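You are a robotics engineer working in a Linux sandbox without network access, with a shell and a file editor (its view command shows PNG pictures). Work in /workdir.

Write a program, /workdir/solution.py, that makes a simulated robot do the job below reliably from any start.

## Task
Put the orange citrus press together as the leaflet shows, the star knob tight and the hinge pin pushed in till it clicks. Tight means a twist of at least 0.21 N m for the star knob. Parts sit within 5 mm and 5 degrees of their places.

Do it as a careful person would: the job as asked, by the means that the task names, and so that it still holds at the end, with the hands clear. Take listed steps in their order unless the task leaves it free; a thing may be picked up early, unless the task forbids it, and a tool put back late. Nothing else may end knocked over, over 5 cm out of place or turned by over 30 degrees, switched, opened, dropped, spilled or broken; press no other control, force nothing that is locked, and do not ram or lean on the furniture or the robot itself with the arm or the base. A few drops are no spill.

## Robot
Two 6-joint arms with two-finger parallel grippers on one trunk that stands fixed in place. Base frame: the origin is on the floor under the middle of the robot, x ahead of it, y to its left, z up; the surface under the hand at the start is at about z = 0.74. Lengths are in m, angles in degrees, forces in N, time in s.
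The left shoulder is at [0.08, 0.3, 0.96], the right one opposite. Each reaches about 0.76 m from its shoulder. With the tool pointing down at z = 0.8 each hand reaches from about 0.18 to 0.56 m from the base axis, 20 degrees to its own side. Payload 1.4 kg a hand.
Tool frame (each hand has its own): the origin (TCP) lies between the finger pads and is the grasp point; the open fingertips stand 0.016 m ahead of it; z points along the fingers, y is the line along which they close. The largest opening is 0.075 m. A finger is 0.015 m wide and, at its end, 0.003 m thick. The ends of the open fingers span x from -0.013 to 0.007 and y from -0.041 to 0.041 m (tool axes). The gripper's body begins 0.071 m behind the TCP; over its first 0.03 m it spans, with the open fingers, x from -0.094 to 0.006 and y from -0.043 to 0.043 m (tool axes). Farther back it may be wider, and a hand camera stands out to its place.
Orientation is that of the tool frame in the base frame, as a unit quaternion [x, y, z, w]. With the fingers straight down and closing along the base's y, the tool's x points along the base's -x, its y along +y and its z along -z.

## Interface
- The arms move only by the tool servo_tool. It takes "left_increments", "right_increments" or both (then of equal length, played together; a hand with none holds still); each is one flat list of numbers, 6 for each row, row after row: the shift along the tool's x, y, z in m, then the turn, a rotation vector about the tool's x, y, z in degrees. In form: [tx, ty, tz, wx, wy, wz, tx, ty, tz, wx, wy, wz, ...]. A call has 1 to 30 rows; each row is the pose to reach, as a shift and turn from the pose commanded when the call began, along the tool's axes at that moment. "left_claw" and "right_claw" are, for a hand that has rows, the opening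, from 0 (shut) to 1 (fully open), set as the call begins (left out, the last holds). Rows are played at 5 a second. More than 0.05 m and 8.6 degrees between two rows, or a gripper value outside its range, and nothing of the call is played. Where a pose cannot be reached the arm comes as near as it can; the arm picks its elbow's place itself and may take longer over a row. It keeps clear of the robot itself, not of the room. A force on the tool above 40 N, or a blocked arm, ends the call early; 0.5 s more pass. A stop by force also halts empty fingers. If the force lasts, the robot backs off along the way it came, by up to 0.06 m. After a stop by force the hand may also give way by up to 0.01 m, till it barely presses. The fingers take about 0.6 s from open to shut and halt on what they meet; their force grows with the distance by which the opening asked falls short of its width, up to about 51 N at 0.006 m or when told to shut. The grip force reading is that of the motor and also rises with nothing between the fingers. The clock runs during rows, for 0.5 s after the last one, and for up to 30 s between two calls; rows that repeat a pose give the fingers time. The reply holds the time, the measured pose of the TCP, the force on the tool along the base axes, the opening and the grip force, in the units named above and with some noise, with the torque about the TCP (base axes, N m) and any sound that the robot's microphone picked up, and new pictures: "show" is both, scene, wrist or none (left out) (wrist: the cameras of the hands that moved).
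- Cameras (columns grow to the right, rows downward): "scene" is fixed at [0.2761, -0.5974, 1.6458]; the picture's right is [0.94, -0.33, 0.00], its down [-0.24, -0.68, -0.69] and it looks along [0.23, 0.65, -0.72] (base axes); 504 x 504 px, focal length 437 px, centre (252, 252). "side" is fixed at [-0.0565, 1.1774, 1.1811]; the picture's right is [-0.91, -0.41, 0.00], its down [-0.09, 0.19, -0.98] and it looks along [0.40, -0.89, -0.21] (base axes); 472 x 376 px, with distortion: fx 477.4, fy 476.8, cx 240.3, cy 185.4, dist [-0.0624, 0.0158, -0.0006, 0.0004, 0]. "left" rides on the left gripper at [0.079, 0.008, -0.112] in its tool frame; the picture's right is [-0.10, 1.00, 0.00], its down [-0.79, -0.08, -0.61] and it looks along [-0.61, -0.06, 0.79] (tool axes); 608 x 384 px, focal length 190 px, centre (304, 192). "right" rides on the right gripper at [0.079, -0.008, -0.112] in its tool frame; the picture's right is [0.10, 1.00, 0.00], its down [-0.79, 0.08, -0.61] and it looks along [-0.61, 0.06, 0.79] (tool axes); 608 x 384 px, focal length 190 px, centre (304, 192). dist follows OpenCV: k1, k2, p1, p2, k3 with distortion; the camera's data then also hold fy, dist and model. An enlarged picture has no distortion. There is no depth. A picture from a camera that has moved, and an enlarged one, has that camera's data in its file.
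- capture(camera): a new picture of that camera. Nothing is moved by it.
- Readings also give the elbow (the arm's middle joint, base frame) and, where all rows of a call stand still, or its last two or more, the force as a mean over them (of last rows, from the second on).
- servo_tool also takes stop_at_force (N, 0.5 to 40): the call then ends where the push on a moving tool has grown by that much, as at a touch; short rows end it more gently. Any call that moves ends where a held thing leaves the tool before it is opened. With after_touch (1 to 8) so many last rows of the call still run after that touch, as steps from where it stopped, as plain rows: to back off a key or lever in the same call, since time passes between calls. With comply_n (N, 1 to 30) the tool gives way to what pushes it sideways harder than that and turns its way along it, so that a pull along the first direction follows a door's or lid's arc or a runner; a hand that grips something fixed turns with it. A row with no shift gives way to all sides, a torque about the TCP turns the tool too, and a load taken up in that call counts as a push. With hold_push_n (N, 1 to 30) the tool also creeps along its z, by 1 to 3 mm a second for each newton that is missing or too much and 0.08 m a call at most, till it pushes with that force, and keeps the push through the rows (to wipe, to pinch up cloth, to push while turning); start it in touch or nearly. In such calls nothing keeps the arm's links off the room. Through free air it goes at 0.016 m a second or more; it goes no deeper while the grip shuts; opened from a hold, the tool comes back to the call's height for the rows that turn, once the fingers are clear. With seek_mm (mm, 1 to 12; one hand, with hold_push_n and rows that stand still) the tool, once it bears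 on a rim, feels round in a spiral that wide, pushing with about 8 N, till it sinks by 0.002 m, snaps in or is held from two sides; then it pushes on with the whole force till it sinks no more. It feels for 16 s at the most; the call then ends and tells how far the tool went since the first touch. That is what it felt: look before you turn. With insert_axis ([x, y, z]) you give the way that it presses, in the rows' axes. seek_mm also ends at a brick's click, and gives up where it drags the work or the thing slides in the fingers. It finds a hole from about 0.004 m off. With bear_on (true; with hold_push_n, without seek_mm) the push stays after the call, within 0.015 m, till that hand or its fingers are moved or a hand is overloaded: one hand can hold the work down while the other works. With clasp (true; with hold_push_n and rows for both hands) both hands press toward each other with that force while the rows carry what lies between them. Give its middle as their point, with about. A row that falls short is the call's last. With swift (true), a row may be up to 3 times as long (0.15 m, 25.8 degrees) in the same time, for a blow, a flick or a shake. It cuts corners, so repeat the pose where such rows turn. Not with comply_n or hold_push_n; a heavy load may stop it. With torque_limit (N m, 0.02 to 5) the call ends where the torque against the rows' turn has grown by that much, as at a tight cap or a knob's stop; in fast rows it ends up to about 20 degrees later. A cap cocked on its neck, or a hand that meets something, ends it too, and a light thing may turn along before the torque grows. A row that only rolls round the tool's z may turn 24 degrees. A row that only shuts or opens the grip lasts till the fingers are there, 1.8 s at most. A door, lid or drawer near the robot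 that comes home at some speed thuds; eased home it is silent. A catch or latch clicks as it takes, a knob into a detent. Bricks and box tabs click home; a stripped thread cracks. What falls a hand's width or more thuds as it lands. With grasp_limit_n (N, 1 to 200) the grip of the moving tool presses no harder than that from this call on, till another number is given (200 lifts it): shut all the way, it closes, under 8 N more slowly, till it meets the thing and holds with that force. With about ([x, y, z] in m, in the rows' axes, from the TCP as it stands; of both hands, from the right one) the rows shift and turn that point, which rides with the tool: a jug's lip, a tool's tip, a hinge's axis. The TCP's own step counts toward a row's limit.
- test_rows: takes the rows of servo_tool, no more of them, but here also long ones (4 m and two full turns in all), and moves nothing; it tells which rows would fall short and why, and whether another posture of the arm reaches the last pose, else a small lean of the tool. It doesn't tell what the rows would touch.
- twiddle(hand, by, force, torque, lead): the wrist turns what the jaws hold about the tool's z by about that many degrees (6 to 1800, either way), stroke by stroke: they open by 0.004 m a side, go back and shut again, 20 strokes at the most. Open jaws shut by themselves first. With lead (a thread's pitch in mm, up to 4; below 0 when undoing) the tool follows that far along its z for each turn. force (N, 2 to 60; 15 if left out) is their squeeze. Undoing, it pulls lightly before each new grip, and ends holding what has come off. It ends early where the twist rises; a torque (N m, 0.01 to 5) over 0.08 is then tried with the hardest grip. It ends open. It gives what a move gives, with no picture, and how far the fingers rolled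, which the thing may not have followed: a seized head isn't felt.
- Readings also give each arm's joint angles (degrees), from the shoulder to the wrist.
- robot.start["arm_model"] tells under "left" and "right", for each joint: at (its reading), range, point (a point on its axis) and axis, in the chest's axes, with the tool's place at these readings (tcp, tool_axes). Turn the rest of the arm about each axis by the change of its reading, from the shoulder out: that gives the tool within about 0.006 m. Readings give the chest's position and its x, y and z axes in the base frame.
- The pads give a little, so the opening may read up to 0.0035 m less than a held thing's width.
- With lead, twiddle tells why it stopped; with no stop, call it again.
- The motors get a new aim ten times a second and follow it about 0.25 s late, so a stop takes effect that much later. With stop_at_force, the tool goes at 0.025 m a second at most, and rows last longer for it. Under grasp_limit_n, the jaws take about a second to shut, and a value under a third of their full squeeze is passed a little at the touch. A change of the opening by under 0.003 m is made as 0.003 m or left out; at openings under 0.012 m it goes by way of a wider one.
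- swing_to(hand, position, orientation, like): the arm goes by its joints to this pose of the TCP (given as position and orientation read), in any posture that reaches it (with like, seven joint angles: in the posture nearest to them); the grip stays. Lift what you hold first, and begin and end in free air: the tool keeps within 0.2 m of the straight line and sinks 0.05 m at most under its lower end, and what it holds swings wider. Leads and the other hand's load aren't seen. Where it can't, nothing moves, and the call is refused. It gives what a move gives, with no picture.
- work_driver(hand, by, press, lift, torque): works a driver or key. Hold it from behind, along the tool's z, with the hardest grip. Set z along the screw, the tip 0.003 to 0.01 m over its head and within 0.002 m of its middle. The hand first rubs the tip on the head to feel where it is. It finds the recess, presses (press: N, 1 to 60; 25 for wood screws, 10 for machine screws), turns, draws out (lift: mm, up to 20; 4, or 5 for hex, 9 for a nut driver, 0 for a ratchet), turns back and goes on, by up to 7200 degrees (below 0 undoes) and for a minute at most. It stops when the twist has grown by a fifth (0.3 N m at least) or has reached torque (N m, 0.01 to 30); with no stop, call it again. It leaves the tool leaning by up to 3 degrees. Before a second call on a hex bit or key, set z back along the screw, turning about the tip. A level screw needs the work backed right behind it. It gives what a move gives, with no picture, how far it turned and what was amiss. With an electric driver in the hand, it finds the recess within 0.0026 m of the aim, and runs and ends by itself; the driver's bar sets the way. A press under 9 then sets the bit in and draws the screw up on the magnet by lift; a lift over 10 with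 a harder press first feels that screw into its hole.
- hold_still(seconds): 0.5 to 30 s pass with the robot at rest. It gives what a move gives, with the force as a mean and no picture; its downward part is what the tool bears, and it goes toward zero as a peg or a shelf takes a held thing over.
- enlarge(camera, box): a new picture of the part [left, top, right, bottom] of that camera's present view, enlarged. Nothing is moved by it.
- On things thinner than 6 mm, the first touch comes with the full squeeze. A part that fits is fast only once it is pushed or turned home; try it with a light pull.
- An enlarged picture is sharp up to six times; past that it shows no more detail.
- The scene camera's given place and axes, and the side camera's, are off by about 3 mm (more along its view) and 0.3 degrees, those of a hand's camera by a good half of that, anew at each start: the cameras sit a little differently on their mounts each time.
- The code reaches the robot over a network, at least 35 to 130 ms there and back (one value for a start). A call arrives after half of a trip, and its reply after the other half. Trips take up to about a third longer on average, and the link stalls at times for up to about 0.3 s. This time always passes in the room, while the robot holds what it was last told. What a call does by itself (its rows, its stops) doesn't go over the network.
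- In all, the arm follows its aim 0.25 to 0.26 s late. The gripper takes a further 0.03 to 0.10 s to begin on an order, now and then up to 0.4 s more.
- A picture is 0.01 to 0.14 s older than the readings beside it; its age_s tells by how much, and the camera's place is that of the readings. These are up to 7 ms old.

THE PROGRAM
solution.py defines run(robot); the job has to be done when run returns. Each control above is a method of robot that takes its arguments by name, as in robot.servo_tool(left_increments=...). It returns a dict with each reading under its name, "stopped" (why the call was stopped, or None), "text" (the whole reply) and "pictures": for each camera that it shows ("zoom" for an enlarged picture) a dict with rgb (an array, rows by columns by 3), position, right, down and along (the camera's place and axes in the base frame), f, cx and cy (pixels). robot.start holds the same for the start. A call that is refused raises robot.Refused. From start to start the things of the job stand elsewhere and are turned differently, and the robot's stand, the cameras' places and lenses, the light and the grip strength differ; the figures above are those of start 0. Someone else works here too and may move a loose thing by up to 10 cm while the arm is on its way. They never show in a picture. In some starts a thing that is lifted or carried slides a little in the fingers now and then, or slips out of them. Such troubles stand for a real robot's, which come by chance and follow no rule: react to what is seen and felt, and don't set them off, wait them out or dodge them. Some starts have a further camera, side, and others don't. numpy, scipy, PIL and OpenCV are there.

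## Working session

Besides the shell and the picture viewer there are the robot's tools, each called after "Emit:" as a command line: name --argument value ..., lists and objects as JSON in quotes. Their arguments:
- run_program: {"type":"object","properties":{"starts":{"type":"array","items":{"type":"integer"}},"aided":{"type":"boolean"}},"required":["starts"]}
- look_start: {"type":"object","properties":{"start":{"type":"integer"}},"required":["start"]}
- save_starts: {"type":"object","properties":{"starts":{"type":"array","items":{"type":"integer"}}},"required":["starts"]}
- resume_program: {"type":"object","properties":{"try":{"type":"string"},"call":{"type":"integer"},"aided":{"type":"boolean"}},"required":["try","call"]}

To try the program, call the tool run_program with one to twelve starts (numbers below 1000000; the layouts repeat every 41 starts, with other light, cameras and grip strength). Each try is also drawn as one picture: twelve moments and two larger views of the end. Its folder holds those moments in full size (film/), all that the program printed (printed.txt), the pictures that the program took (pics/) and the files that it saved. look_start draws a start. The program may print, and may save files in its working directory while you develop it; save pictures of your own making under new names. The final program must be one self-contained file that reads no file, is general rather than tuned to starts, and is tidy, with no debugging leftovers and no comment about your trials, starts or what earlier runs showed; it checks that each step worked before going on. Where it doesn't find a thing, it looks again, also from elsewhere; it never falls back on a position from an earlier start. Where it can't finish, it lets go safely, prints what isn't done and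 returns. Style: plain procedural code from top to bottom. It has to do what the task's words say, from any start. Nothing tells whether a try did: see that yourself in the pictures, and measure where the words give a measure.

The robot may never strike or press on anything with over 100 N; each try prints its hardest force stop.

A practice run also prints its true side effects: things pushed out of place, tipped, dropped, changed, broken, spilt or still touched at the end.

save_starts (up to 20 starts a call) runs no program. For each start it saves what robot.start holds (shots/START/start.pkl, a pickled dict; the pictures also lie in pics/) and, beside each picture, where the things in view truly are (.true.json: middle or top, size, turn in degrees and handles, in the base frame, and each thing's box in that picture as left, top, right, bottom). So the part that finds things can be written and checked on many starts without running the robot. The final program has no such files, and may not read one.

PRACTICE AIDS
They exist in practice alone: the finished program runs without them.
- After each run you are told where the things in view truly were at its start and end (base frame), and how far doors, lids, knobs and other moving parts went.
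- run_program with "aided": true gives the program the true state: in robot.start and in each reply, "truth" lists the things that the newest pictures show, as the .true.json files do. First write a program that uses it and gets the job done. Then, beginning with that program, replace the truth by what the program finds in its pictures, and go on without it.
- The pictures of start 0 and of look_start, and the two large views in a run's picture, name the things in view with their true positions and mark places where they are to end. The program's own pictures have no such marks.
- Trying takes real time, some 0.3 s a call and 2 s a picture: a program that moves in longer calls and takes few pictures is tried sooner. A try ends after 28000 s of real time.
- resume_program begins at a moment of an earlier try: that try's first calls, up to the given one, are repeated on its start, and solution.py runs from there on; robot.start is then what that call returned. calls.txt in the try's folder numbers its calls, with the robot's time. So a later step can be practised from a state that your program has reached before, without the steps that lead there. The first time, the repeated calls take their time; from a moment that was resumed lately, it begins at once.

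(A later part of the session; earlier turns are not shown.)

View /tmp/m.png

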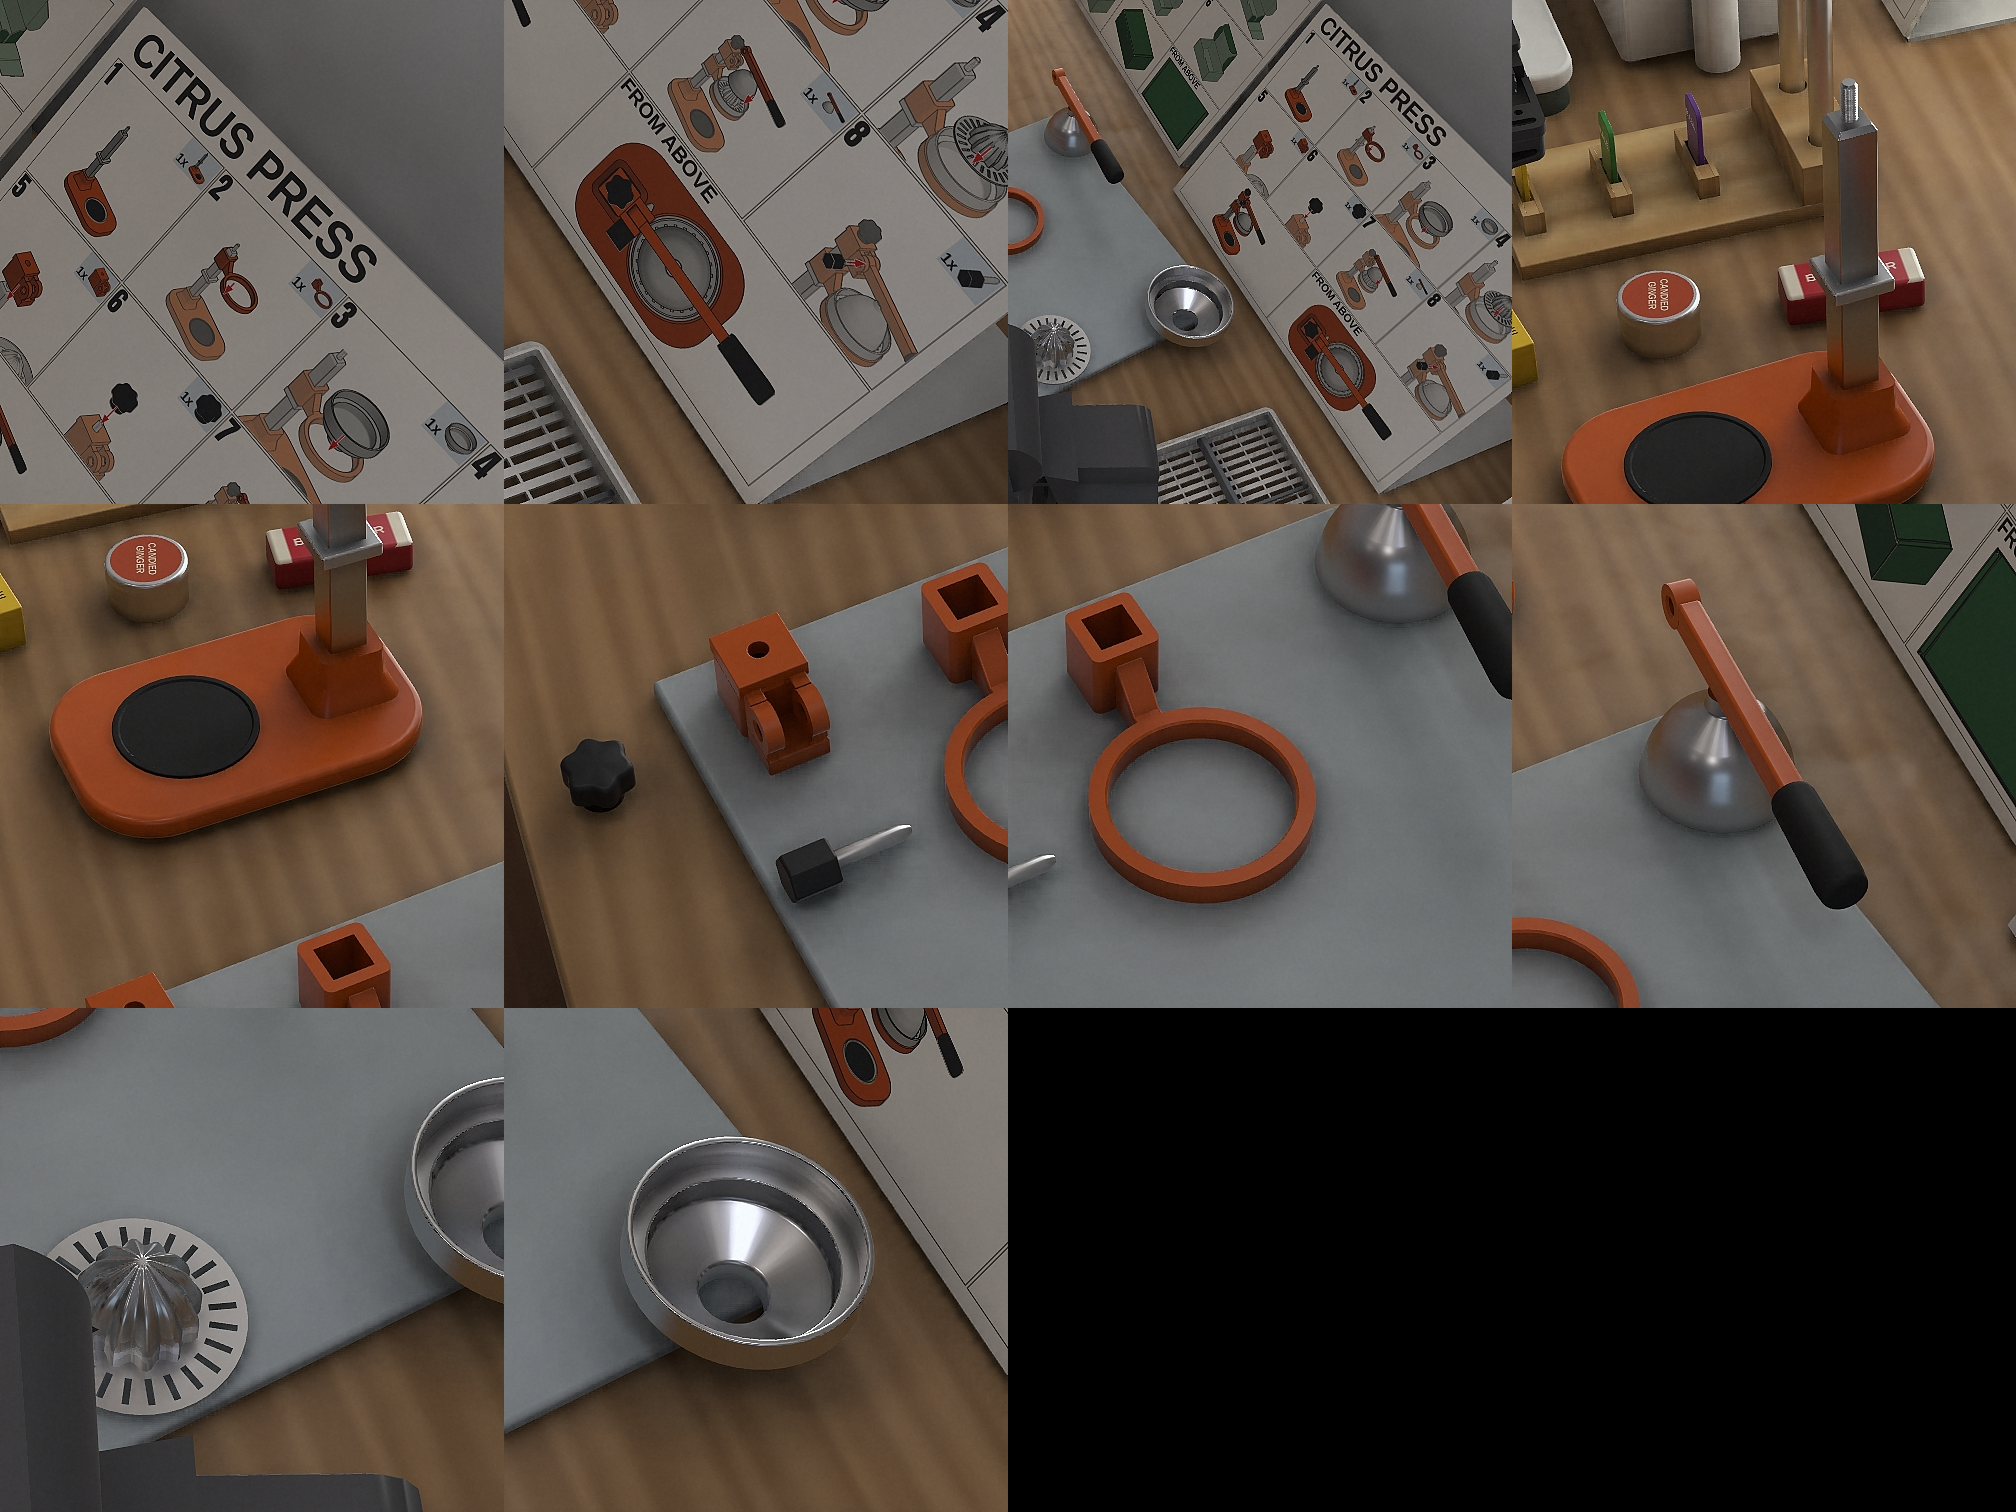

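View /workdir/runs/003_start0/film.png

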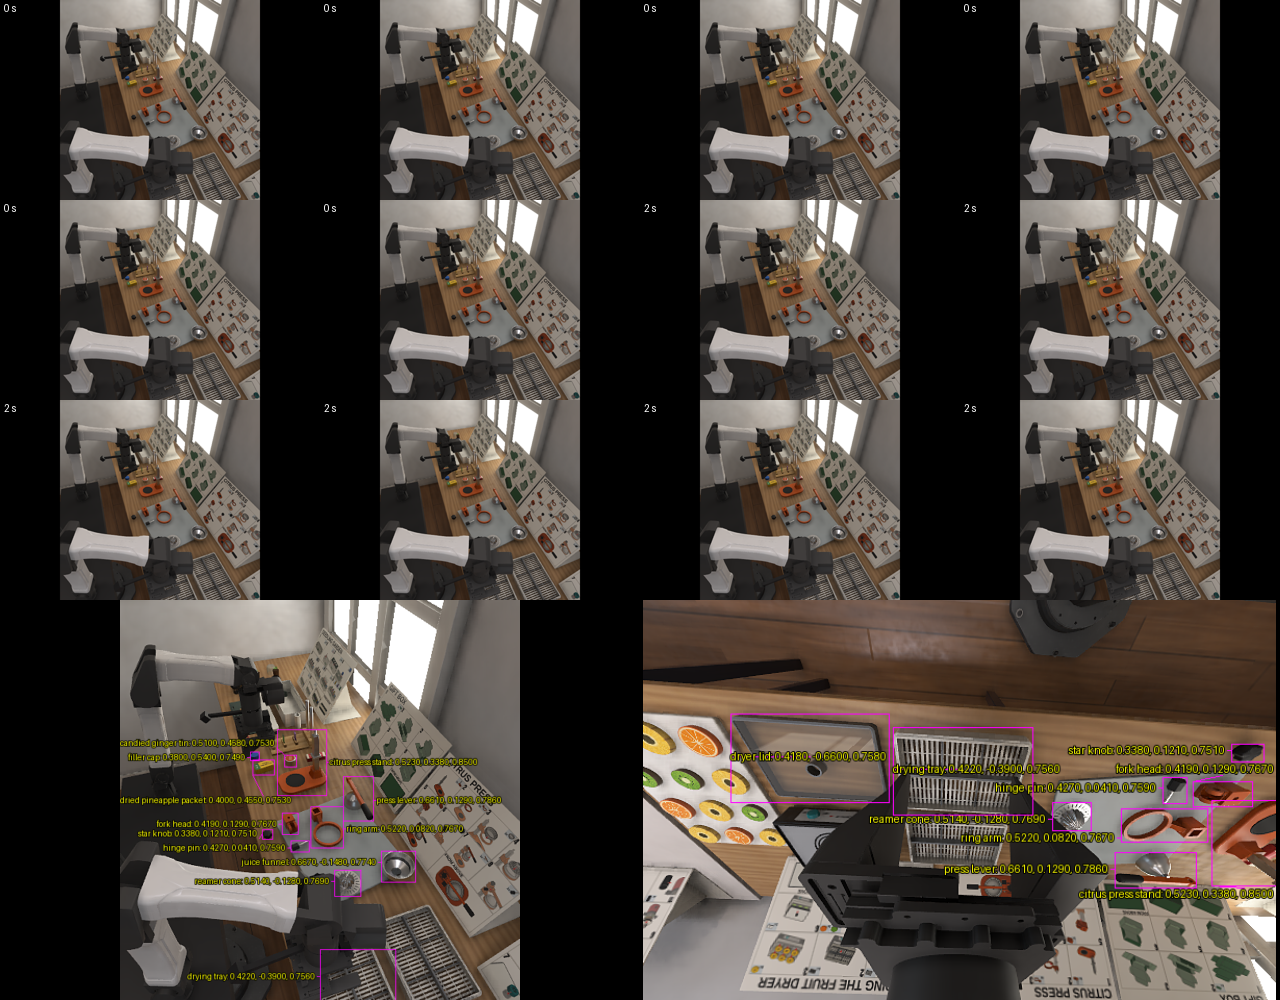

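```bash
cd /workdir; python3 - <<'E'
import json,glob,pickle
names=['citrus press stand','ring arm','juice funnel','reamer cone','fork head','press lever','star knob','hinge pin']
T={}
for s in range(40):
    T[s]={}
    for f in glob.glob(f'shots/{s}/pics/*.true.json'):
        for t in json.load(open(f))['things']: T[s][t['name']]=t
pickle.dump(T,open('truth.pkl','wb'))
for s in range(40):
    print(s,' | '.join(('%4d %4d %3d %4d%s'%(*(round(1000*c) for c in T[s][n]['centre']),T[s][n]['yaw'],'' if T[s][n]['tilt']==0 else '/%d'%T[s][n]['tilt']) if n in T[s] else '-') for n in names))
print(set(n for s in T for n in T[s]))
E
cat > solution.py <<'E'
import numpy as np
from PIL import Image
def run(robot):
    bs=[]
    for y in (120,180,240):
        for x in (275,325,375,425):
            bs.append([x,y+int((x-275)*.25),x+79,y+int((x-275)*.25)+79])
    for i,b in enumerate(bs):
        r=robot.enlarge(camera='scene',box=b)
        p=r['pictures']['zoom']
        Image.fromarray(p['rgb']).save(f'z{i}.png')
E
```

```text
0  523  338 850 -175 |  522   82 767  -82 |  667 -148 774  104 |  514 -128 769  106 |  419  129 767  -82/90 |  661  129 786  -91 |  338  121 751   66 |  427   41 759  -82/90
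1  426  183 850   -7 |  445  -19 767  -90 |  602 -222 774    7 |  354 -225 769    3 |  350   43 767  -90/90 |  590   53 786  -83 |  348 -130 760  -90 |  345  -45 759  -90/90
2  394  273 850 -177 |  434   48 767   89 |  588 -132 769   29/41 |  348 -137 769 -135 |  309  120 767  -91/90 |  579  193 773   90/29 |  243 -139 751  177 |  302   33 759  -91/90
3  462  109 850   40 |  495 -119 767  -90 |  647 -316 774   83 |  464 -330 769  -17 |  400  -57 767  -90/90 |  610 -134 786  -90 |  454 -236 760  -32 |  395 -145 759  -90/90
4  552  111 850   21 |  475 -119 767  -89 |  624 -351 774  -40 |  472 -325 769   85 |  380  -59 767  -89/90 |  607 -126 786 -100 |  367 -282 760  -69 |  376 -147 759  -89/90
5  369  261 850   98 |  327   26 767  -91 |  513 -209 769  -75/42 |  285 -173 769  112 |  234   90 767  -91/90 |  478   28 786   71 |  197  -92 760   73 |  227    2 759  -91/90
6  455  220 850 -174 |  433   25 767  -91 |  570 -179 774  178 |  446 -179 769  -66 |  339   88 767  -91/90 |  548    7 786  -91 |  322 -136 760 -107 |  333    0 759  -91/90
7  386  214 850 -147 |  357  -18 767  -93 |  454 -298 769  -26/42 |  311 -230 769   91 |  264   47 767  -93/90 |  471  -39 786  -93 |  305 -134 760  169 |  256  -40 759  -93/90
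8  451  283 850   -1 |  440   50 767 -104 |  497 -160 774 -104 |  388 -103 769 -104 |  362  132 767 -104/90 |  548    8 786 -104 |  316   -3 760   69 |  337   48 759 -104/90
9  321  112 850   14 |  326 -102 767  -88 |  471 -318 774 -170 |  279 -309 769  105 |  229  -44 767  -88/90 |  441 -115 786  -88 |  215 -219 760 -112 |  227 -132 759  -88/90
10  472  248 850 -175 |  430  -15 767  -85 |  598 -204 774  -66 |  409 -183 769  -71 |  329   38 767  -85/90 |  545  -20 786  -85 |  310 -174 760 -104 |  332  -50 759  -85/90
11  515  265 850  -94 |  486   35 767  -86 |  659 -225 769 -103/20 |  486 -160 769  -13 |  387   90 767  -86/90 |  640   48 786   58 |  377 -167 760   85 |  387    2 759  -86/90
12  467  256 850  -93 |  492   31 767  -92 |  644 -187 774  155 |  502 -142 769  -90 |  400   96 767  -92/90 |  607   11 786  -92 |  319 -133 754  -84/90 |  391    9 759  -92/90
13  470  166 850  -17 |  426  -53 767  -93 |  608 -286 769 -167/42 |  461 -279 769  170 |  335   13 767  -93/90 |  588  -80 786  -66 |  308 -271 760  115 |  325  -74 759  -93/90
14  288  218 850  157 |  319  -21 767  -91 |  474 -205 774   87 |  246 -215 769 -158 |  225   43 767  -91/90 |  433  -39 786  -91 |  217  -89 760 -167 |  218  -44 759  -91/90
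15  457  265 850 -100 |  395   31 767  -90 |  538 -246 769 -132/42 |  380 -130 769  -90 |  300   93 767  -90/90 |  549   15 786 -106 |  294 -129 760 -111 |  295    5 759  -90/90
16  479  214 850 -161 |  502   25 767   91 |  618 -272 769 -160/25 |  399 -225 769  121 |  354   42 767  -91/90 |  641  -23 775   77/34 |  321  -90 760  139 |  348  -46 759  -91/90
17  442  313 850  166 |  358  101 767  -88 |  535 -177 769   39/41 |  295 -146 769  130 |  261  159 767  -88/90 |  479   34 786  -85 |  406  -59 760  176 |  259   72 759  -88/90
18  455  212 850  106 |  427  -29 767  -89 |  495 -232 774  108 |  356 -228 769  -13 |  332   31 767  -89/90 |  543  -43 786  -89 |  302 -123 760  103 |  328  -57 759  -89/90
19  424  310 850   28 |  431   74 767  -87 |  613 -190 769   13/41 |  364 -152 769  -81 |  333  131 767  -87/90 |  547   64 786  -87 |  500 -159 760 -106 |  333   44 759  -87/90
20  467  223 850  -87 |  502  -17 767  -96 |  646 -202 774  170 |  454 -204 769   82 |  414   55 767  -96/90 |  651   73 786   86 |  357 -182 760   87 |  400  -32 759  -96/90
21  423  186 850    3 |  379  -34 767  -88 |  576 -216 769  129/41 |  322 -219 769   19 |  281   23 767  -88/90 |  517  -35 786 -112 |  260 -131 760 -173 |  280  -64 759  -88/90
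22  484  227 850  159 |  441    1 767  -90 |  545 -190 774  -90 |  419 -194 769  112 |  346   63 767  -90/90 |  556  -15 786  -90 |  306 -186 760   98 |  341  -25 759  -90/90
23  397  166 850  -88 |  336  -63 767  -91 |  470 -256 774  115 |  238 -292 769  -79 |  242   -1 767  -91/90 |  483  -65 786  -90 |  170 -174 754   95/90 |  236  -88 759  -91/90
24  322  164 850  103 |  338  -77 767   91 |  513 -278 774 -151 |  334 -287 769    7 |  248  -23 767  -88/90 |  511  -23 786  -91/10 |  222 -243 760 -166 |  246 -111 759  -88/90
25  529  165 850  -90 |  443  -76 767  -89 |  575 -286 774  116 |  379 -315 769  175 |  347  -16 767  -89/90 |  597  -99 786  103 |  343 -170 760  135 |  343 -104 759  -89/90
26  486  272 850   13 |  481   18 767  -88 |  593 -169 774  -88 |  394 -198 769  -61 |  383   76 767  -88/90 |  633   20 786 -118 |  390  -65 760  169 |  382  -12 759  -88/90
27  488  205 850  172 |  486  -24 767  -95 |  607 -239 774  111 |  458 -183 769  -95 |  396   45 767  -95/90 |  599  -49 786  -95 |  383 -154 760  -83 |  384  -42 759  -95/90
28  531  226 850  -15 |  480  -17 767  -88 |  674 -212 769 -119/41 |  412 -249 769 -179 |  383   42 767  -88/90 |  649  -13 785  117/10 |  490 -254 760  -42 |  381  -46 759  -88/90
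29  414  209 850 -107 |  445  -19 767  -90 |  550 -210 774  -90 |  430 -180 769  -90 |  350   43 767  -90/90 |  587   -3 786  105 |  333  -99 760 -156 |  345  -45 759  -90/90
30  435  210 850  -95 |  476  -25 767  -90 |  615 -227 774 -162 |  474 -188 769  -84 |  381   37 767  -90/90 |  618  -13 786  -73 |  380 -214 760 -163 |  375  -50 759  -90/90
31  473  238 850    9 |  484  -34 767  -88 |  662 -256 769    6/42 |  408 -220 769   24 |  384   52 767  -87/90 |  644   12 786   85 |  448  140 751 -122/180 |  384  -36 759  -87/90
32  444  300 850  177 |  482   49 767  -94 |  653 -161 769 -105/42 |  462  -88 769   74 |  392  117 767  -94/90 |  655   58 785 -109/12 |  361 -153 760 -130 |  381   30 759  -94/90
33  518  154 850   -4 |  502  -39 767  -88 |  643 -320 769 -107/42 |  492 -201 769  -88 |  405   19 767  -88/90 |  618  -51 786  -88 |  387 -229 760  150 |  403  -69 759  -88/90
34  404  216 850 -149 |  432   -8 767  -89 |  539 -199 774  -89 |  320 -222 769  -77 |  336   52 767  -89/90 |  622  -16 775  -98/32 |  285 -139 754   43/65 |  332  -36 759  -89/90
35  365  186 850  171 |  329  -82 767  -88 |  522 -257 769  -61/42 |  319 -244 769  -88 |  233  -23 767  -88/90 |  495  -15 786  -80/10 |  183 -289 754   96/90 |  230 -111 759  -88/90
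36  521  213 850   44 |  517  -25 767  -93 |  684 -285 769   50/42 |  409 -238 769   31 |  426   42 767  -93/90 |  631  -47 786  -93 |  515 -150 760  -83 |  416  -45 759  -93/90
37  454  163 850    2 |  466  -60 767  -85 |  610 -299 774   95 |  448 -279 769  116 |  366   -7 767  -85/90 |  659  -17 775  -65/33 |  406 -180 760    5 |  369  -95 759  -85/90
38  365  263 850 -162 |  422   49 767  -88 |  567 -141 774  -21 |  376 -166 769 -107 |  325  107 767  -88/90 |  538   37 786  -88 |  399  -71 760 -154 |  323   19 759  -88/90
39  451  189 850  173 |  467  -64 767  -94 |  607 -301 774  -19 |  439 -224 769  -94 |  377    5 767  -94/90 |  580  -89 786  -94 |  362 -211 760  160 |  365  -83 759  -94/90
{'kale marker', 'basil marker', 'juice funnel', 'berry bar', 'press lever', 'reamer cone', 'level float', 'lamp post', 'vent cap', 'drying tray', 'hinge pin', 'chard marker', 'filler cap', 'dried pineapple packet', 'fork head', 'ring arm', 'dryer lid', 'star knob', 'parts board', 'citrus press stand', 'candied ginger tin'}
```

Emit:
run_program --starts '[4]' --aided true

```text
start 4: the program ran to its end; ended at 2 s after 12 calls; force stops 0; side effects: none; picture: runs/004_start4/film.png
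truly, at the start (base frame, m): citrus press stand middle [0.552, 0.111, 0.85], turned 21.0 degrees; ring arm middle [0.475, -0.119, 0.767], turned -89.0 degrees; juice funnel middle [0.624, -0.351, 0.774], turned -40.0 degrees; reamer cone middle [0.472, -0.325, 0.769], turned 85.0 degrees; fork head middle [0.38, -0.059, 0.767], turned -89.0 degrees; press lever middle [0.607, -0.126, 0.786], turned -100.0 degrees; star knob middle [0.367, -0.282, 0.76], turned -69.0 degrees; hinge pin middle [0.376, -0.147, 0.759], turned -89.0 degrees; dried pineapple packet middle [0.4, 0.255, 0.753], turned -82.0 degrees; parts board middle [0.491, -0.19, 0.744], turned -89.0 degrees; filler cap middle [0.38, 0.34, 0.749], turned -90.0 degrees; candied ginger tin middle [0.51, 0.258, 0.753], turned -105.0 degrees; chard marker middle [0.465, 0.375, 0.775], turned -90.0 degrees; level float middle [0.375, 0.415, 0.781], turned -90.0 degrees; vent cap middle [0.52, -0.425, 0.75], turned -90.0 degrees; kale marker middle [0.515, 0.375, 0.775], turned -90.0 degrees
truly, at the end (base frame, m): citrus press stand middle [0.552, 0.111, 0.85], turned 21.0 degrees; ring arm middle [0.475, -0.119, 0.767], turned -89.0 degrees; juice funnel middle [0.624, -0.351, 0.774], turned -40.0 degrees; reamer cone middle [0.472, -0.325, 0.769], turned 85.0 degrees; fork head middle [0.38, -0.059, 0.767], turned -89.0 degrees; press lever middle [0.607, -0.126, 0.786], turned -100.0 degrees; star knob middle [0.367, -0.282, 0.76], turned -69.0 degrees; hinge pin middle [0.376, -0.147, 0.759], turned -89.0 degrees; dried pineapple packet middle [0.4, 0.255, 0.753], turned -82.0 degrees; parts board middle [0.491, -0.19, 0.744], turned -89.0 degrees; filler cap middle [0.38, 0.34, 0.749], turned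 -90.0 degrees; candied ginger tin middle [0.51, 0.258, 0.753], turned -105.0 degrees; chard marker middle [0.465, 0.375, 0.775], turned -90.0 degrees; level float middle [0.375, 0.415, 0.781], turned -90.0 degrees; vent cap middle [0.52, -0.425, 0.75], turned -90.0 degrees; kale marker middle [0.515, 0.375, 0.775], turned -90.0 degrees
```

```bash
cd /workdir; python3 - <<'E'
import numpy as np, cv2, json, glob
# rectify the leaflet from zooms into one mosaic
base=json.load(open('runs/004_start4/pics/000_scene.json'))
S=6.4
acc=np.zeros((int(260*S),int(260*S),3),np.uint8)
for i in range(1,13):
    j=json.load(open(f'runs/004_start4/pics/{i:03d}_zoom.json')); im=cv2.imread(f'runs/004_start4/pics/{i:03d}_zoom.png')
    k=j['f']/base['f']
    M=np.array([[S/k,0,(base['cx']-j['cx']/k-260)*S],[0,S/k,(base['cy']-j['cy']/k-100)*S]])
    w=cv2.warpAffine(im,M,acc.shape[1::-1]); m=cv2.warpAffine(np.ones(im.shape[:2],np.uint8),M,acc.shape[1::-1],flags=cv2.INTER_NEAREST)
    m=cv2.erode(m,np.ones((3,3)))
    acc[m>0]=w[m>0]
src=(np.array([[337,110],[520,196],[451,353],[279,248]],np.float32)-[260,100])*S
H=cv2.getPerspectiveTransform(src.astype(np.float32),np.array([[0,0],[1700,0],[1700,1400],[0,1400]],np.float32))
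o=cv2.warpPerspective(acc,H,(1700,1400),flags=cv2.INTER_CUBIC)
cv2.imwrite('/tmp/m.png',np.clip(o*1.6,0,255).astype(np.uint8))
E
```

```text
(no output)
```

View /tmp/m.png

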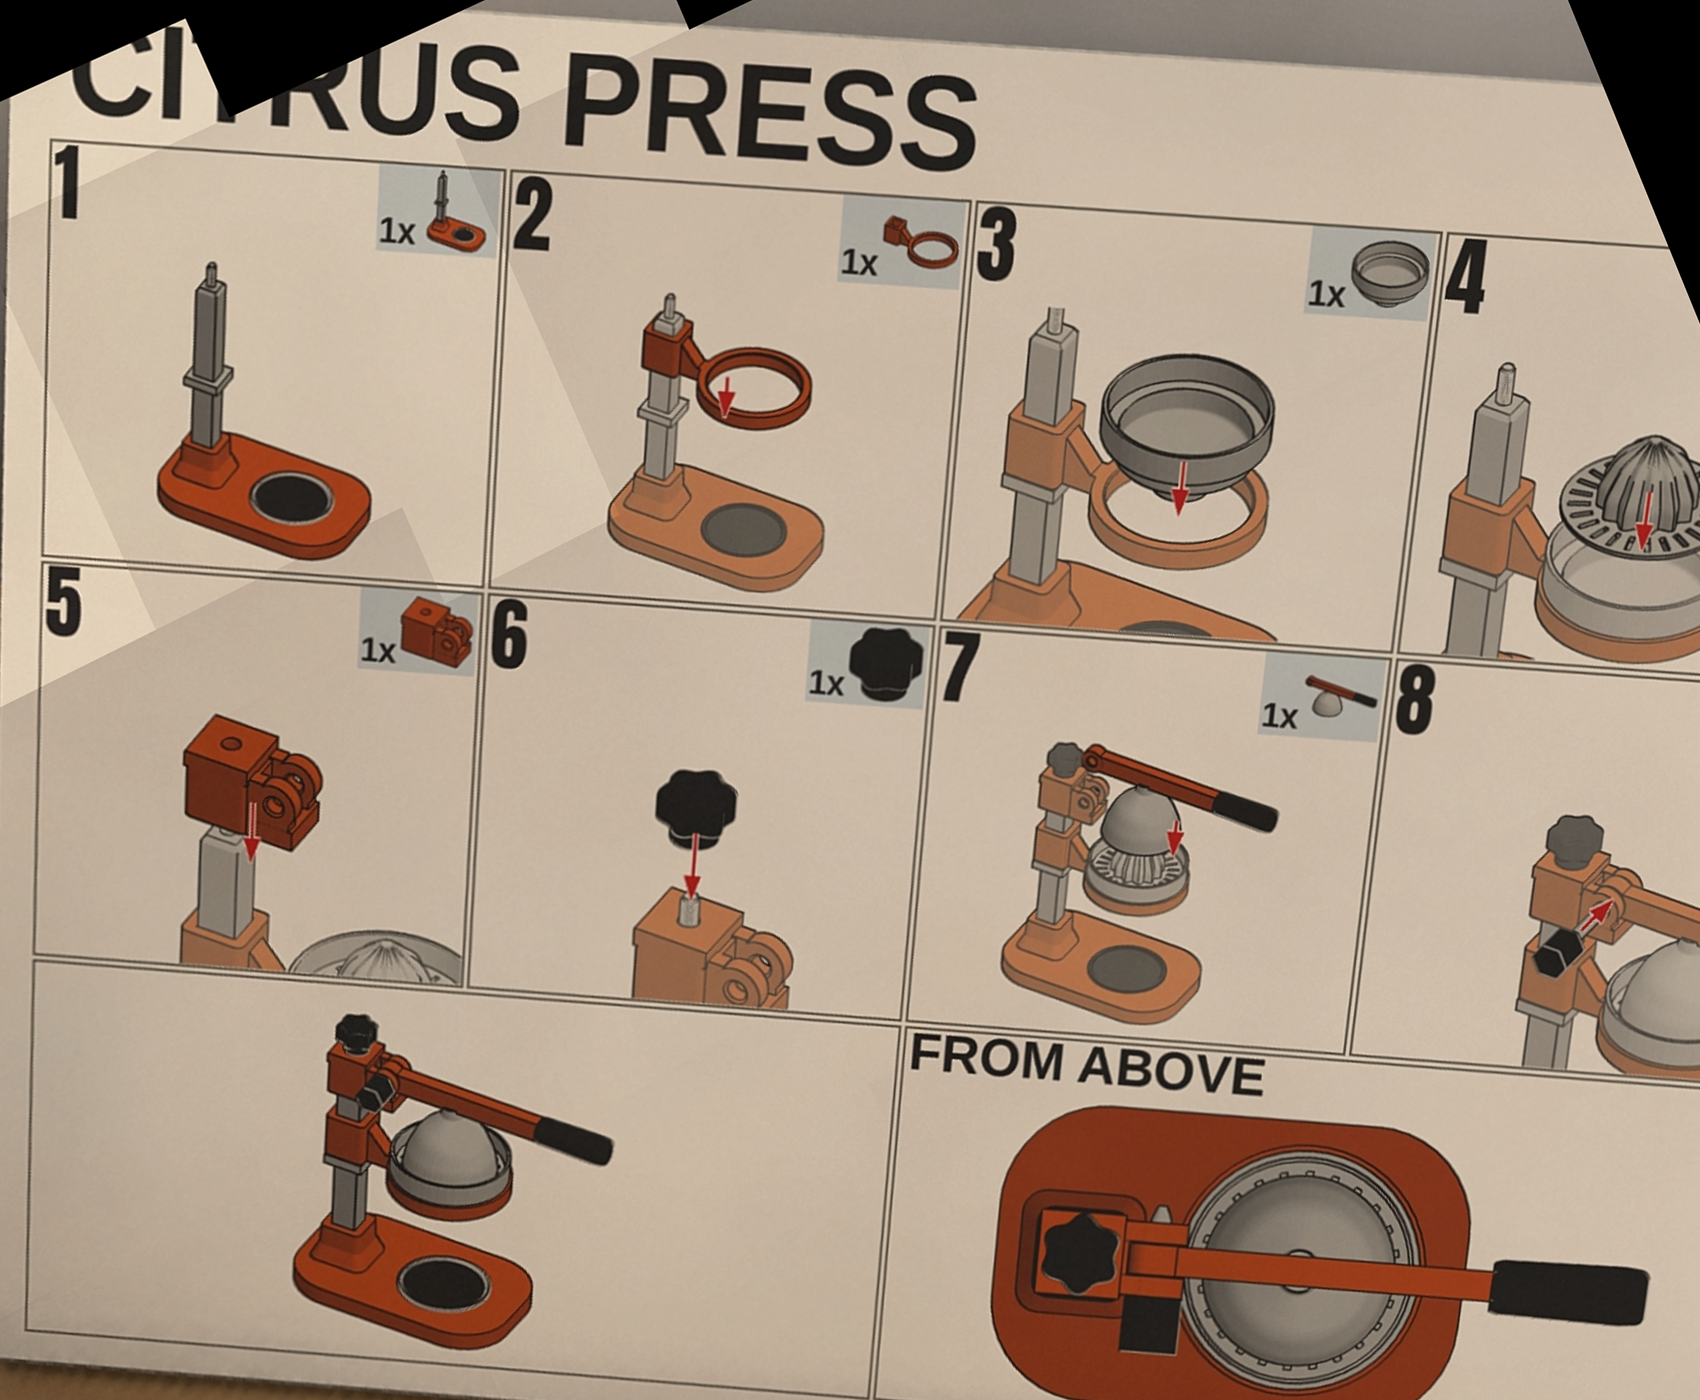

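```bash
cd /workdir; python3 - <<'E'
import pickle,numpy as np
np.set_printoptions(precision=3,suppress=True,linewidth=200)
T=pickle.load(open('truth.pkl','rb'))
for s in range(0,40):
    d=pickle.load(open(f'shots/{s}/start.pkl','rb'))
    P=d['pictures']
    b=T[s].get('parts board'); pp=T[s].get('dried pineapple packet')
    print(s,d['chest position'][2],np.array(d['left_position']),np.array(d['right_position']),'sc',P['scene']['position'],P['scene']['f'],P['scene']['rgb'].shape[:2],'dist' in P['scene'],'L',P['left']['f'],'dist' in P['left'],'side',P['side']['position'] if 'side' in P else None, pp and pp['centre'][:2], b and (b['centre'],b['size'],b['yaw']))
E
```

```text
0 0.9598 [0.327 0.299 0.984] [ 0.3   -0.395  0.982] sc [ 0.276 -0.597  1.646] 436.7 (504, 504) False L 189.5 False side [-0.057  1.177  1.181] [0.4, 0.455] None
1 0.96 [0.31  0.121 0.985] [ 0.306 -0.132  0.985] sc [0.702 0.634 1.459] 491.5 (504, 504) False L 189.5 False side [ 0.128 -0.989  1.121] [0.35, 0.355] ([0.46, -0.09, 0.744], [0.36, 0.3, 0.009], -90.0)
2 0.9601 [0.331 0.215 0.985] [ 0.273 -0.031  0.985] sc [ 0.371 -0.822  1.507] 453.5 (504, 504) False L 189.5 False side [ 0.035 -1.665  1.406] [0.3, 0.405] ([0.417, -0.015, 0.744], [0.36, 0.3, 0.009], -91.0)
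3 0.9599 [0.261 0.08  0.985] [ 0.298 -0.153  0.984] sc [ 0.381 -0.839  1.621] 477.2 (504, 504) False L 189.5 False side [-0.046 -1.696  1.51 ] [0.4, 0.255] ([0.51, -0.19, 0.744], [0.36, 0.3, 0.009], -90.0)
4 0.96 [0.261 0.079 0.985] [ 0.292 -0.161  1.007] sc [ 0.182 -0.679  1.688] 594.9 (504, 504) False L 189.5 False side [ 0.331 -1.067  1.167] [0.4, 0.255] ([0.491, -0.19, 0.744], [0.36, 0.3, 0.009], -89.0)
5 0.96 [0.294 0.156 0.984] [ 0.265 -0.071  0.984] sc [0.385 1.092 1.645] 692.4 (504, 504) False L 189.5 False side [-0.029 -0.855  1.296] [0.25, 0.405] ([0.341, -0.046, 0.744], [0.36, 0.3, 0.009], -91.0)
6 0.9601 [0.289 0.166 0.984] [ 0.266 -0.065  0.984] sc [ 0.275 -0.636  1.637] 692.4 (504, 504) False L 189.5 False side [ 0.058 -0.88   1.121] [0.35, 0.405] ([0.447, -0.047, 0.744], [0.36, 0.3, 0.009], -91.0)
7 0.96 [0.302 0.139 0.985] [ 0.256 -0.093  1.013] sc [ 0.399 -0.775  1.513] 559.8 (504, 504) False L 189.5 False side [0.16  0.855 1.095] [0.25, 0.355] ([0.368, -0.09, 0.744], [0.36, 0.3, 0.009], -93.0)
8 0.9601 [0.293 0.265 1.009] [ 0.265 -0.066  0.984] sc [ 0.227 -0.676  1.549] 525.5 (504, 504) False L 189.5 False side [0.115 0.838 1.208] [0.3, 0.405] ([0.438, -0.023, 0.744], [0.36, 0.3, 0.009], -104.0)
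9 0.9601 [0.273 0.03  0.984] [ 0.275 -0.189  1.021] sc [-0.035 -0.909  1.418] 432.4 (504, 504) False L 189.5 False side [ 0.252 -1.438  1.173] [0.25, 0.255] ([0.343, -0.173, 0.744], [0.36, 0.3, 0.009], -88.0)
10 0.96 [0.336 0.207 0.985] [ 0.304 -0.137  0.985] sc [ 0.265 -0.889  1.401] 545.8 (504, 504) False L 189.5 False side [-0.033  1.136  1.328] [0.35, 0.355] ([0.451, -0.084, 0.744], [0.36, 0.3, 0.009], -85.0)
11 0.9601 [0.297 0.154 0.983] [ 0.277 -0.438  0.982] sc [ 0.355 -0.604  1.659] 461.6 (504, 504) False L 189.5 False side [ 0.035 -0.844  1.089] [0.4, 0.405] ([0.505, -0.035, 0.744], [0.36, 0.3, 0.009], -86.0)
12 0.9601 [0.323 0.23  0.984] [ 0.28  -0.431  0.983] sc [0.707 0.586 1.581] 462.7 (504, 504) False L 189.5 False side [0.17  0.832 1.167] [0.4, 0.405] ([0.504, -0.041, 0.744], [0.36, 0.3, 0.009], -92.0)
13 0.96 [0.265 0.072 0.984] [ 0.308 -0.132  0.984] sc [ 0.001 -0.705  1.557] 441.0 (504, 504) False L 189.5 False side [-0.045  1.101  1.131] [0.35, 0.305] ([0.438, -0.125, 0.744], [0.36, 0.3, 0.009], -93.0)
14 0.96 [0.351 0.244 0.984] [ 0.264 -0.076  0.984] sc [ 0.178 -0.838  1.531] 441.4 (504, 504) False L 189.5 False side [ 0.129 -1.372  1.127] [0.25, 0.355] ([0.332, -0.092, 0.744], [0.36, 0.3, 0.009], -91.0)
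15 0.9601 [0.328 0.223 0.983] [ 0.281 -0.43   0.981] sc [ 0.741 -0.464  1.713] 469.2 (504, 504) False L 189.5 False side [-0.291 -1.123  1.267] [0.3, 0.405] None
16 0.96 [0.287 0.172 1.009] [ 0.264 -0.074  0.984] sc [ 0.253 -0.861  1.463] 473.5 (504, 504) False L 189.5 False side [-0.143 -1.639  1.354] [0.35, 0.355] ([0.462, -0.093, 0.744], [0.36, 0.3, 0.009], -91.0)
17 0.9601 [0.331 0.218 0.984] [ 0.267 -0.059  0.985] sc [-0.082 -1.27   1.99 ] 692.4 (504, 504) False L 189.5 False side [ 0.033 -0.879  1.118] [0.3, 0.455] ([0.375, 0.031, 0.744], [0.36, 0.3, 0.009], -88.0)
18 0.9599 [0.256 0.094 1.005] [ 0.3   -0.146  1.018] sc [-0.087  0.965  1.606] 692.4 (504, 504) False L 189.5 False side [ 0.133 -0.912  1.243] [0.3, 0.355] ([0.443, -0.1, 0.744], [0.36, 0.3, 0.009], -89.0)
19 0.96 [0.322 0.229 0.984] [ 0.286 -0.424  0.98 ] sc [ 0.6   -0.571  1.645] 480.2 (504, 504) False L 189.5 False side [-0.088 -1.529  1.427] [0.35, 0.455] ([0.45, 0.004, 0.744], [0.36, 0.3, 0.009], -87.0)
20 0.96 [0.3   0.145 1.022] [ 0.271 -0.448  0.984] sc [0.685 0.446 1.697] 461.4 (504, 504) False L 189.5 False side [-0.253 -1.137  1.194] [0.4, 0.355] ([0.509, -0.089, 0.744], [0.36, 0.3, 0.009], -96.0)
21 0.96 [0.293 0.16  0.984] [ 0.259 -0.087  1.029] sc [ 0.231 -0.937  1.401] 450.0 (504, 504) False L 189.5 False side [0.151 0.786 1.207] [0.3, 0.305] ([0.396, -0.105, 0.744], [0.36, 0.3, 0.009], -88.0)
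22 0.96 [0.284 0.175 1.033] [ 0.261 -0.08   0.985] sc [ 0.183 -0.775  1.597] 631.2 (504, 504) False L 189.5 False side [-0.145 -1.25   1.265] [0.35, 0.355] ([0.456, -0.07, 0.744], [0.36, 0.3, 0.009], -90.0)
23 0.9601 [0.319 0.101 0.983] [ 0.306 -0.134  0.983] sc [ 0.514 -0.797  1.517] 537.9 (504, 504) False L 189.5 False side [ 0.028 -0.979  1.123] [0.25, 0.305] ([0.35, -0.134, 0.744], [0.36, 0.3, 0.009], -91.0)
24 0.9601 [0.267 0.059 0.985] [ 0.342 -0.241  0.984] sc [ 0.02  -1.2    1.646] 634.9 (504, 504) False L 189.5 False side [-0.403 -2.077  1.714] [0.25, 0.305] ([0.363, -0.152, 0.744], [0.36, 0.3, 0.009], -88.0)
25 0.9601 [0.316 0.107 0.985] [ 0.311 -0.124  0.984] sc [ 0.248 -0.69   1.644] 542.0 (504, 504) False L 189.5 False side [-0.096 -1.215  1.324] [0.35, 0.305] ([0.459, -0.147, 0.744], [0.36, 0.3, 0.009], -89.0)
26 0.9599 [0.288 0.168 0.984] [ 0.315 -0.109  0.985] sc [-0.004  0.888  1.775] 692.4 (504, 504) False L 189.5 False side [ 0.45  -0.93   1.212] [0.4, 0.405] ([0.498, -0.053, 0.744], [0.36, 0.3, 0.009], -88.0)
27 0.96 [0.257 0.097 1.027] [ 0.254 -0.101  1.011] sc [ 0.253 -0.761  1.485] 483.5 (504, 504) False L 189.5 False side [0.01  0.714 1.209] [0.35, 0.355] ([0.495, -0.096, 0.744], [0.36, 0.3, 0.009], -95.0)
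28 0.96 [0.31  0.124 0.984] [ 0.264 -0.46   0.984] sc [ 0.841 -0.722  1.487] 471.8 (504, 504) False L 189.5 False side [0.108 1.065 1.405] [0.4, 0.355] ([0.497, -0.087, 0.744], [0.36, 0.3, 0.009], -88.0)
29 0.96 [0.294 0.159 0.984] [ 0.273 -0.442  1.017] sc [0.835 0.389 1.6  ] 410.9 (504, 504) False L 189.5 False side [-0.164  1.04   1.122] [0.35, 0.355] ([0.46, -0.09, 0.744], [0.36, 0.3, 0.009], -90.0)
30 0.96 [0.293 0.16  1.03 ] [ 0.298 -0.153  1.025] sc [ 0.801 -0.457  1.708] 431.0 (504, 504) False L 189.5 False side [-0.044 -0.816  1.244] [0.35, 0.355] ([0.49, -0.096, 0.744], [0.36, 0.3, 0.009], -90.0)
31 0.9602 [0.327 0.222 0.984] [ 0.317 -0.106  0.984] sc [0.586 0.554 1.634] 498.5 (504, 504) False L 189.5 False side [ 0.325 -0.969  1.079] [0.4, 0.355] ([0.501, -0.076, 0.744], [0.36, 0.3, 0.009], -87.0)
32 0.96 [0.311 0.244 1.03 ] [ 0.286 -0.424  0.981] sc [ 0.142 -0.529  1.716] 422.8 (504, 504) False L 189.5 False side [0.03  0.835 1.104] [0.4, 0.405] None
33 0.9601 [0.263 0.071 0.984] [ 0.247 -0.477  0.984] sc [ 0.485 -0.885  1.488] 536.0 (504, 504) False L 189.5 False side [0.281 0.747 1.175] [0.4, 0.305] ([0.519, -0.11, 0.744], [0.36, 0.3, 0.009], -88.0)
34 0.96 [0.249 0.114 1.027] [ 0.312 -0.117  0.985] sc [0.102 0.614 1.565] 692.1 (504, 504) False L 189.5 False side [ 0.179 -0.965  1.104] [0.35, 0.355] ([0.448, -0.079, 0.744], [0.36, 0.3, 0.009], -89.0)
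35 0.96 [0.262 0.083 0.984] [ 0.298 -0.15   0.984] sc [ 0.202 -0.882  1.531] 451.0 (504, 504) False L 189.5 False side [0.33  0.8   1.228] [0.25, 0.305] ([0.346, -0.153, 0.744], [0.36, 0.3, 0.009], -88.0)
36 0.96 [0.256 0.095 1.026] [ 0.263 -0.461  0.984] sc [0.025 0.582 1.401] 692.4 (504, 504) False L 189.5 False side [ 0.383 -0.965  1.122] [0.4, 0.355] ([0.528, -0.097, 0.744], [0.36, 0.3, 0.009], -93.0)
37 0.9601 [0.31  0.124 0.984] [ 0.306 -0.133  0.985] sc [ 0.149 -0.774  1.555] 494.1 (504, 504) False L 189.5 False side [0.216 0.78  1.101] [0.4, 0.305] ([0.487, -0.13, 0.744], [0.36, 0.3, 0.009], -85.0)
38 0.9599 [0.332 0.214 0.984] [ 0.289 -0.417  0.983] sc [ 0.648 -0.503  1.65 ] 449.3 (504, 504) False L 189.5 False side [-0.168 -1.124  1.203] [0.3, 0.405] ([0.44, -0.022, 0.744], [0.36, 0.3, 0.009], -88.0)
39 0.9599 [0.248 0.113 1.033] [ 0.249 -0.47   1.014] sc [-0.356 -1.263  1.881] 692.4 (504, 504) False L 189.5 False side [-0.016 -0.917  1.073] [0.35, 0.305] None
```

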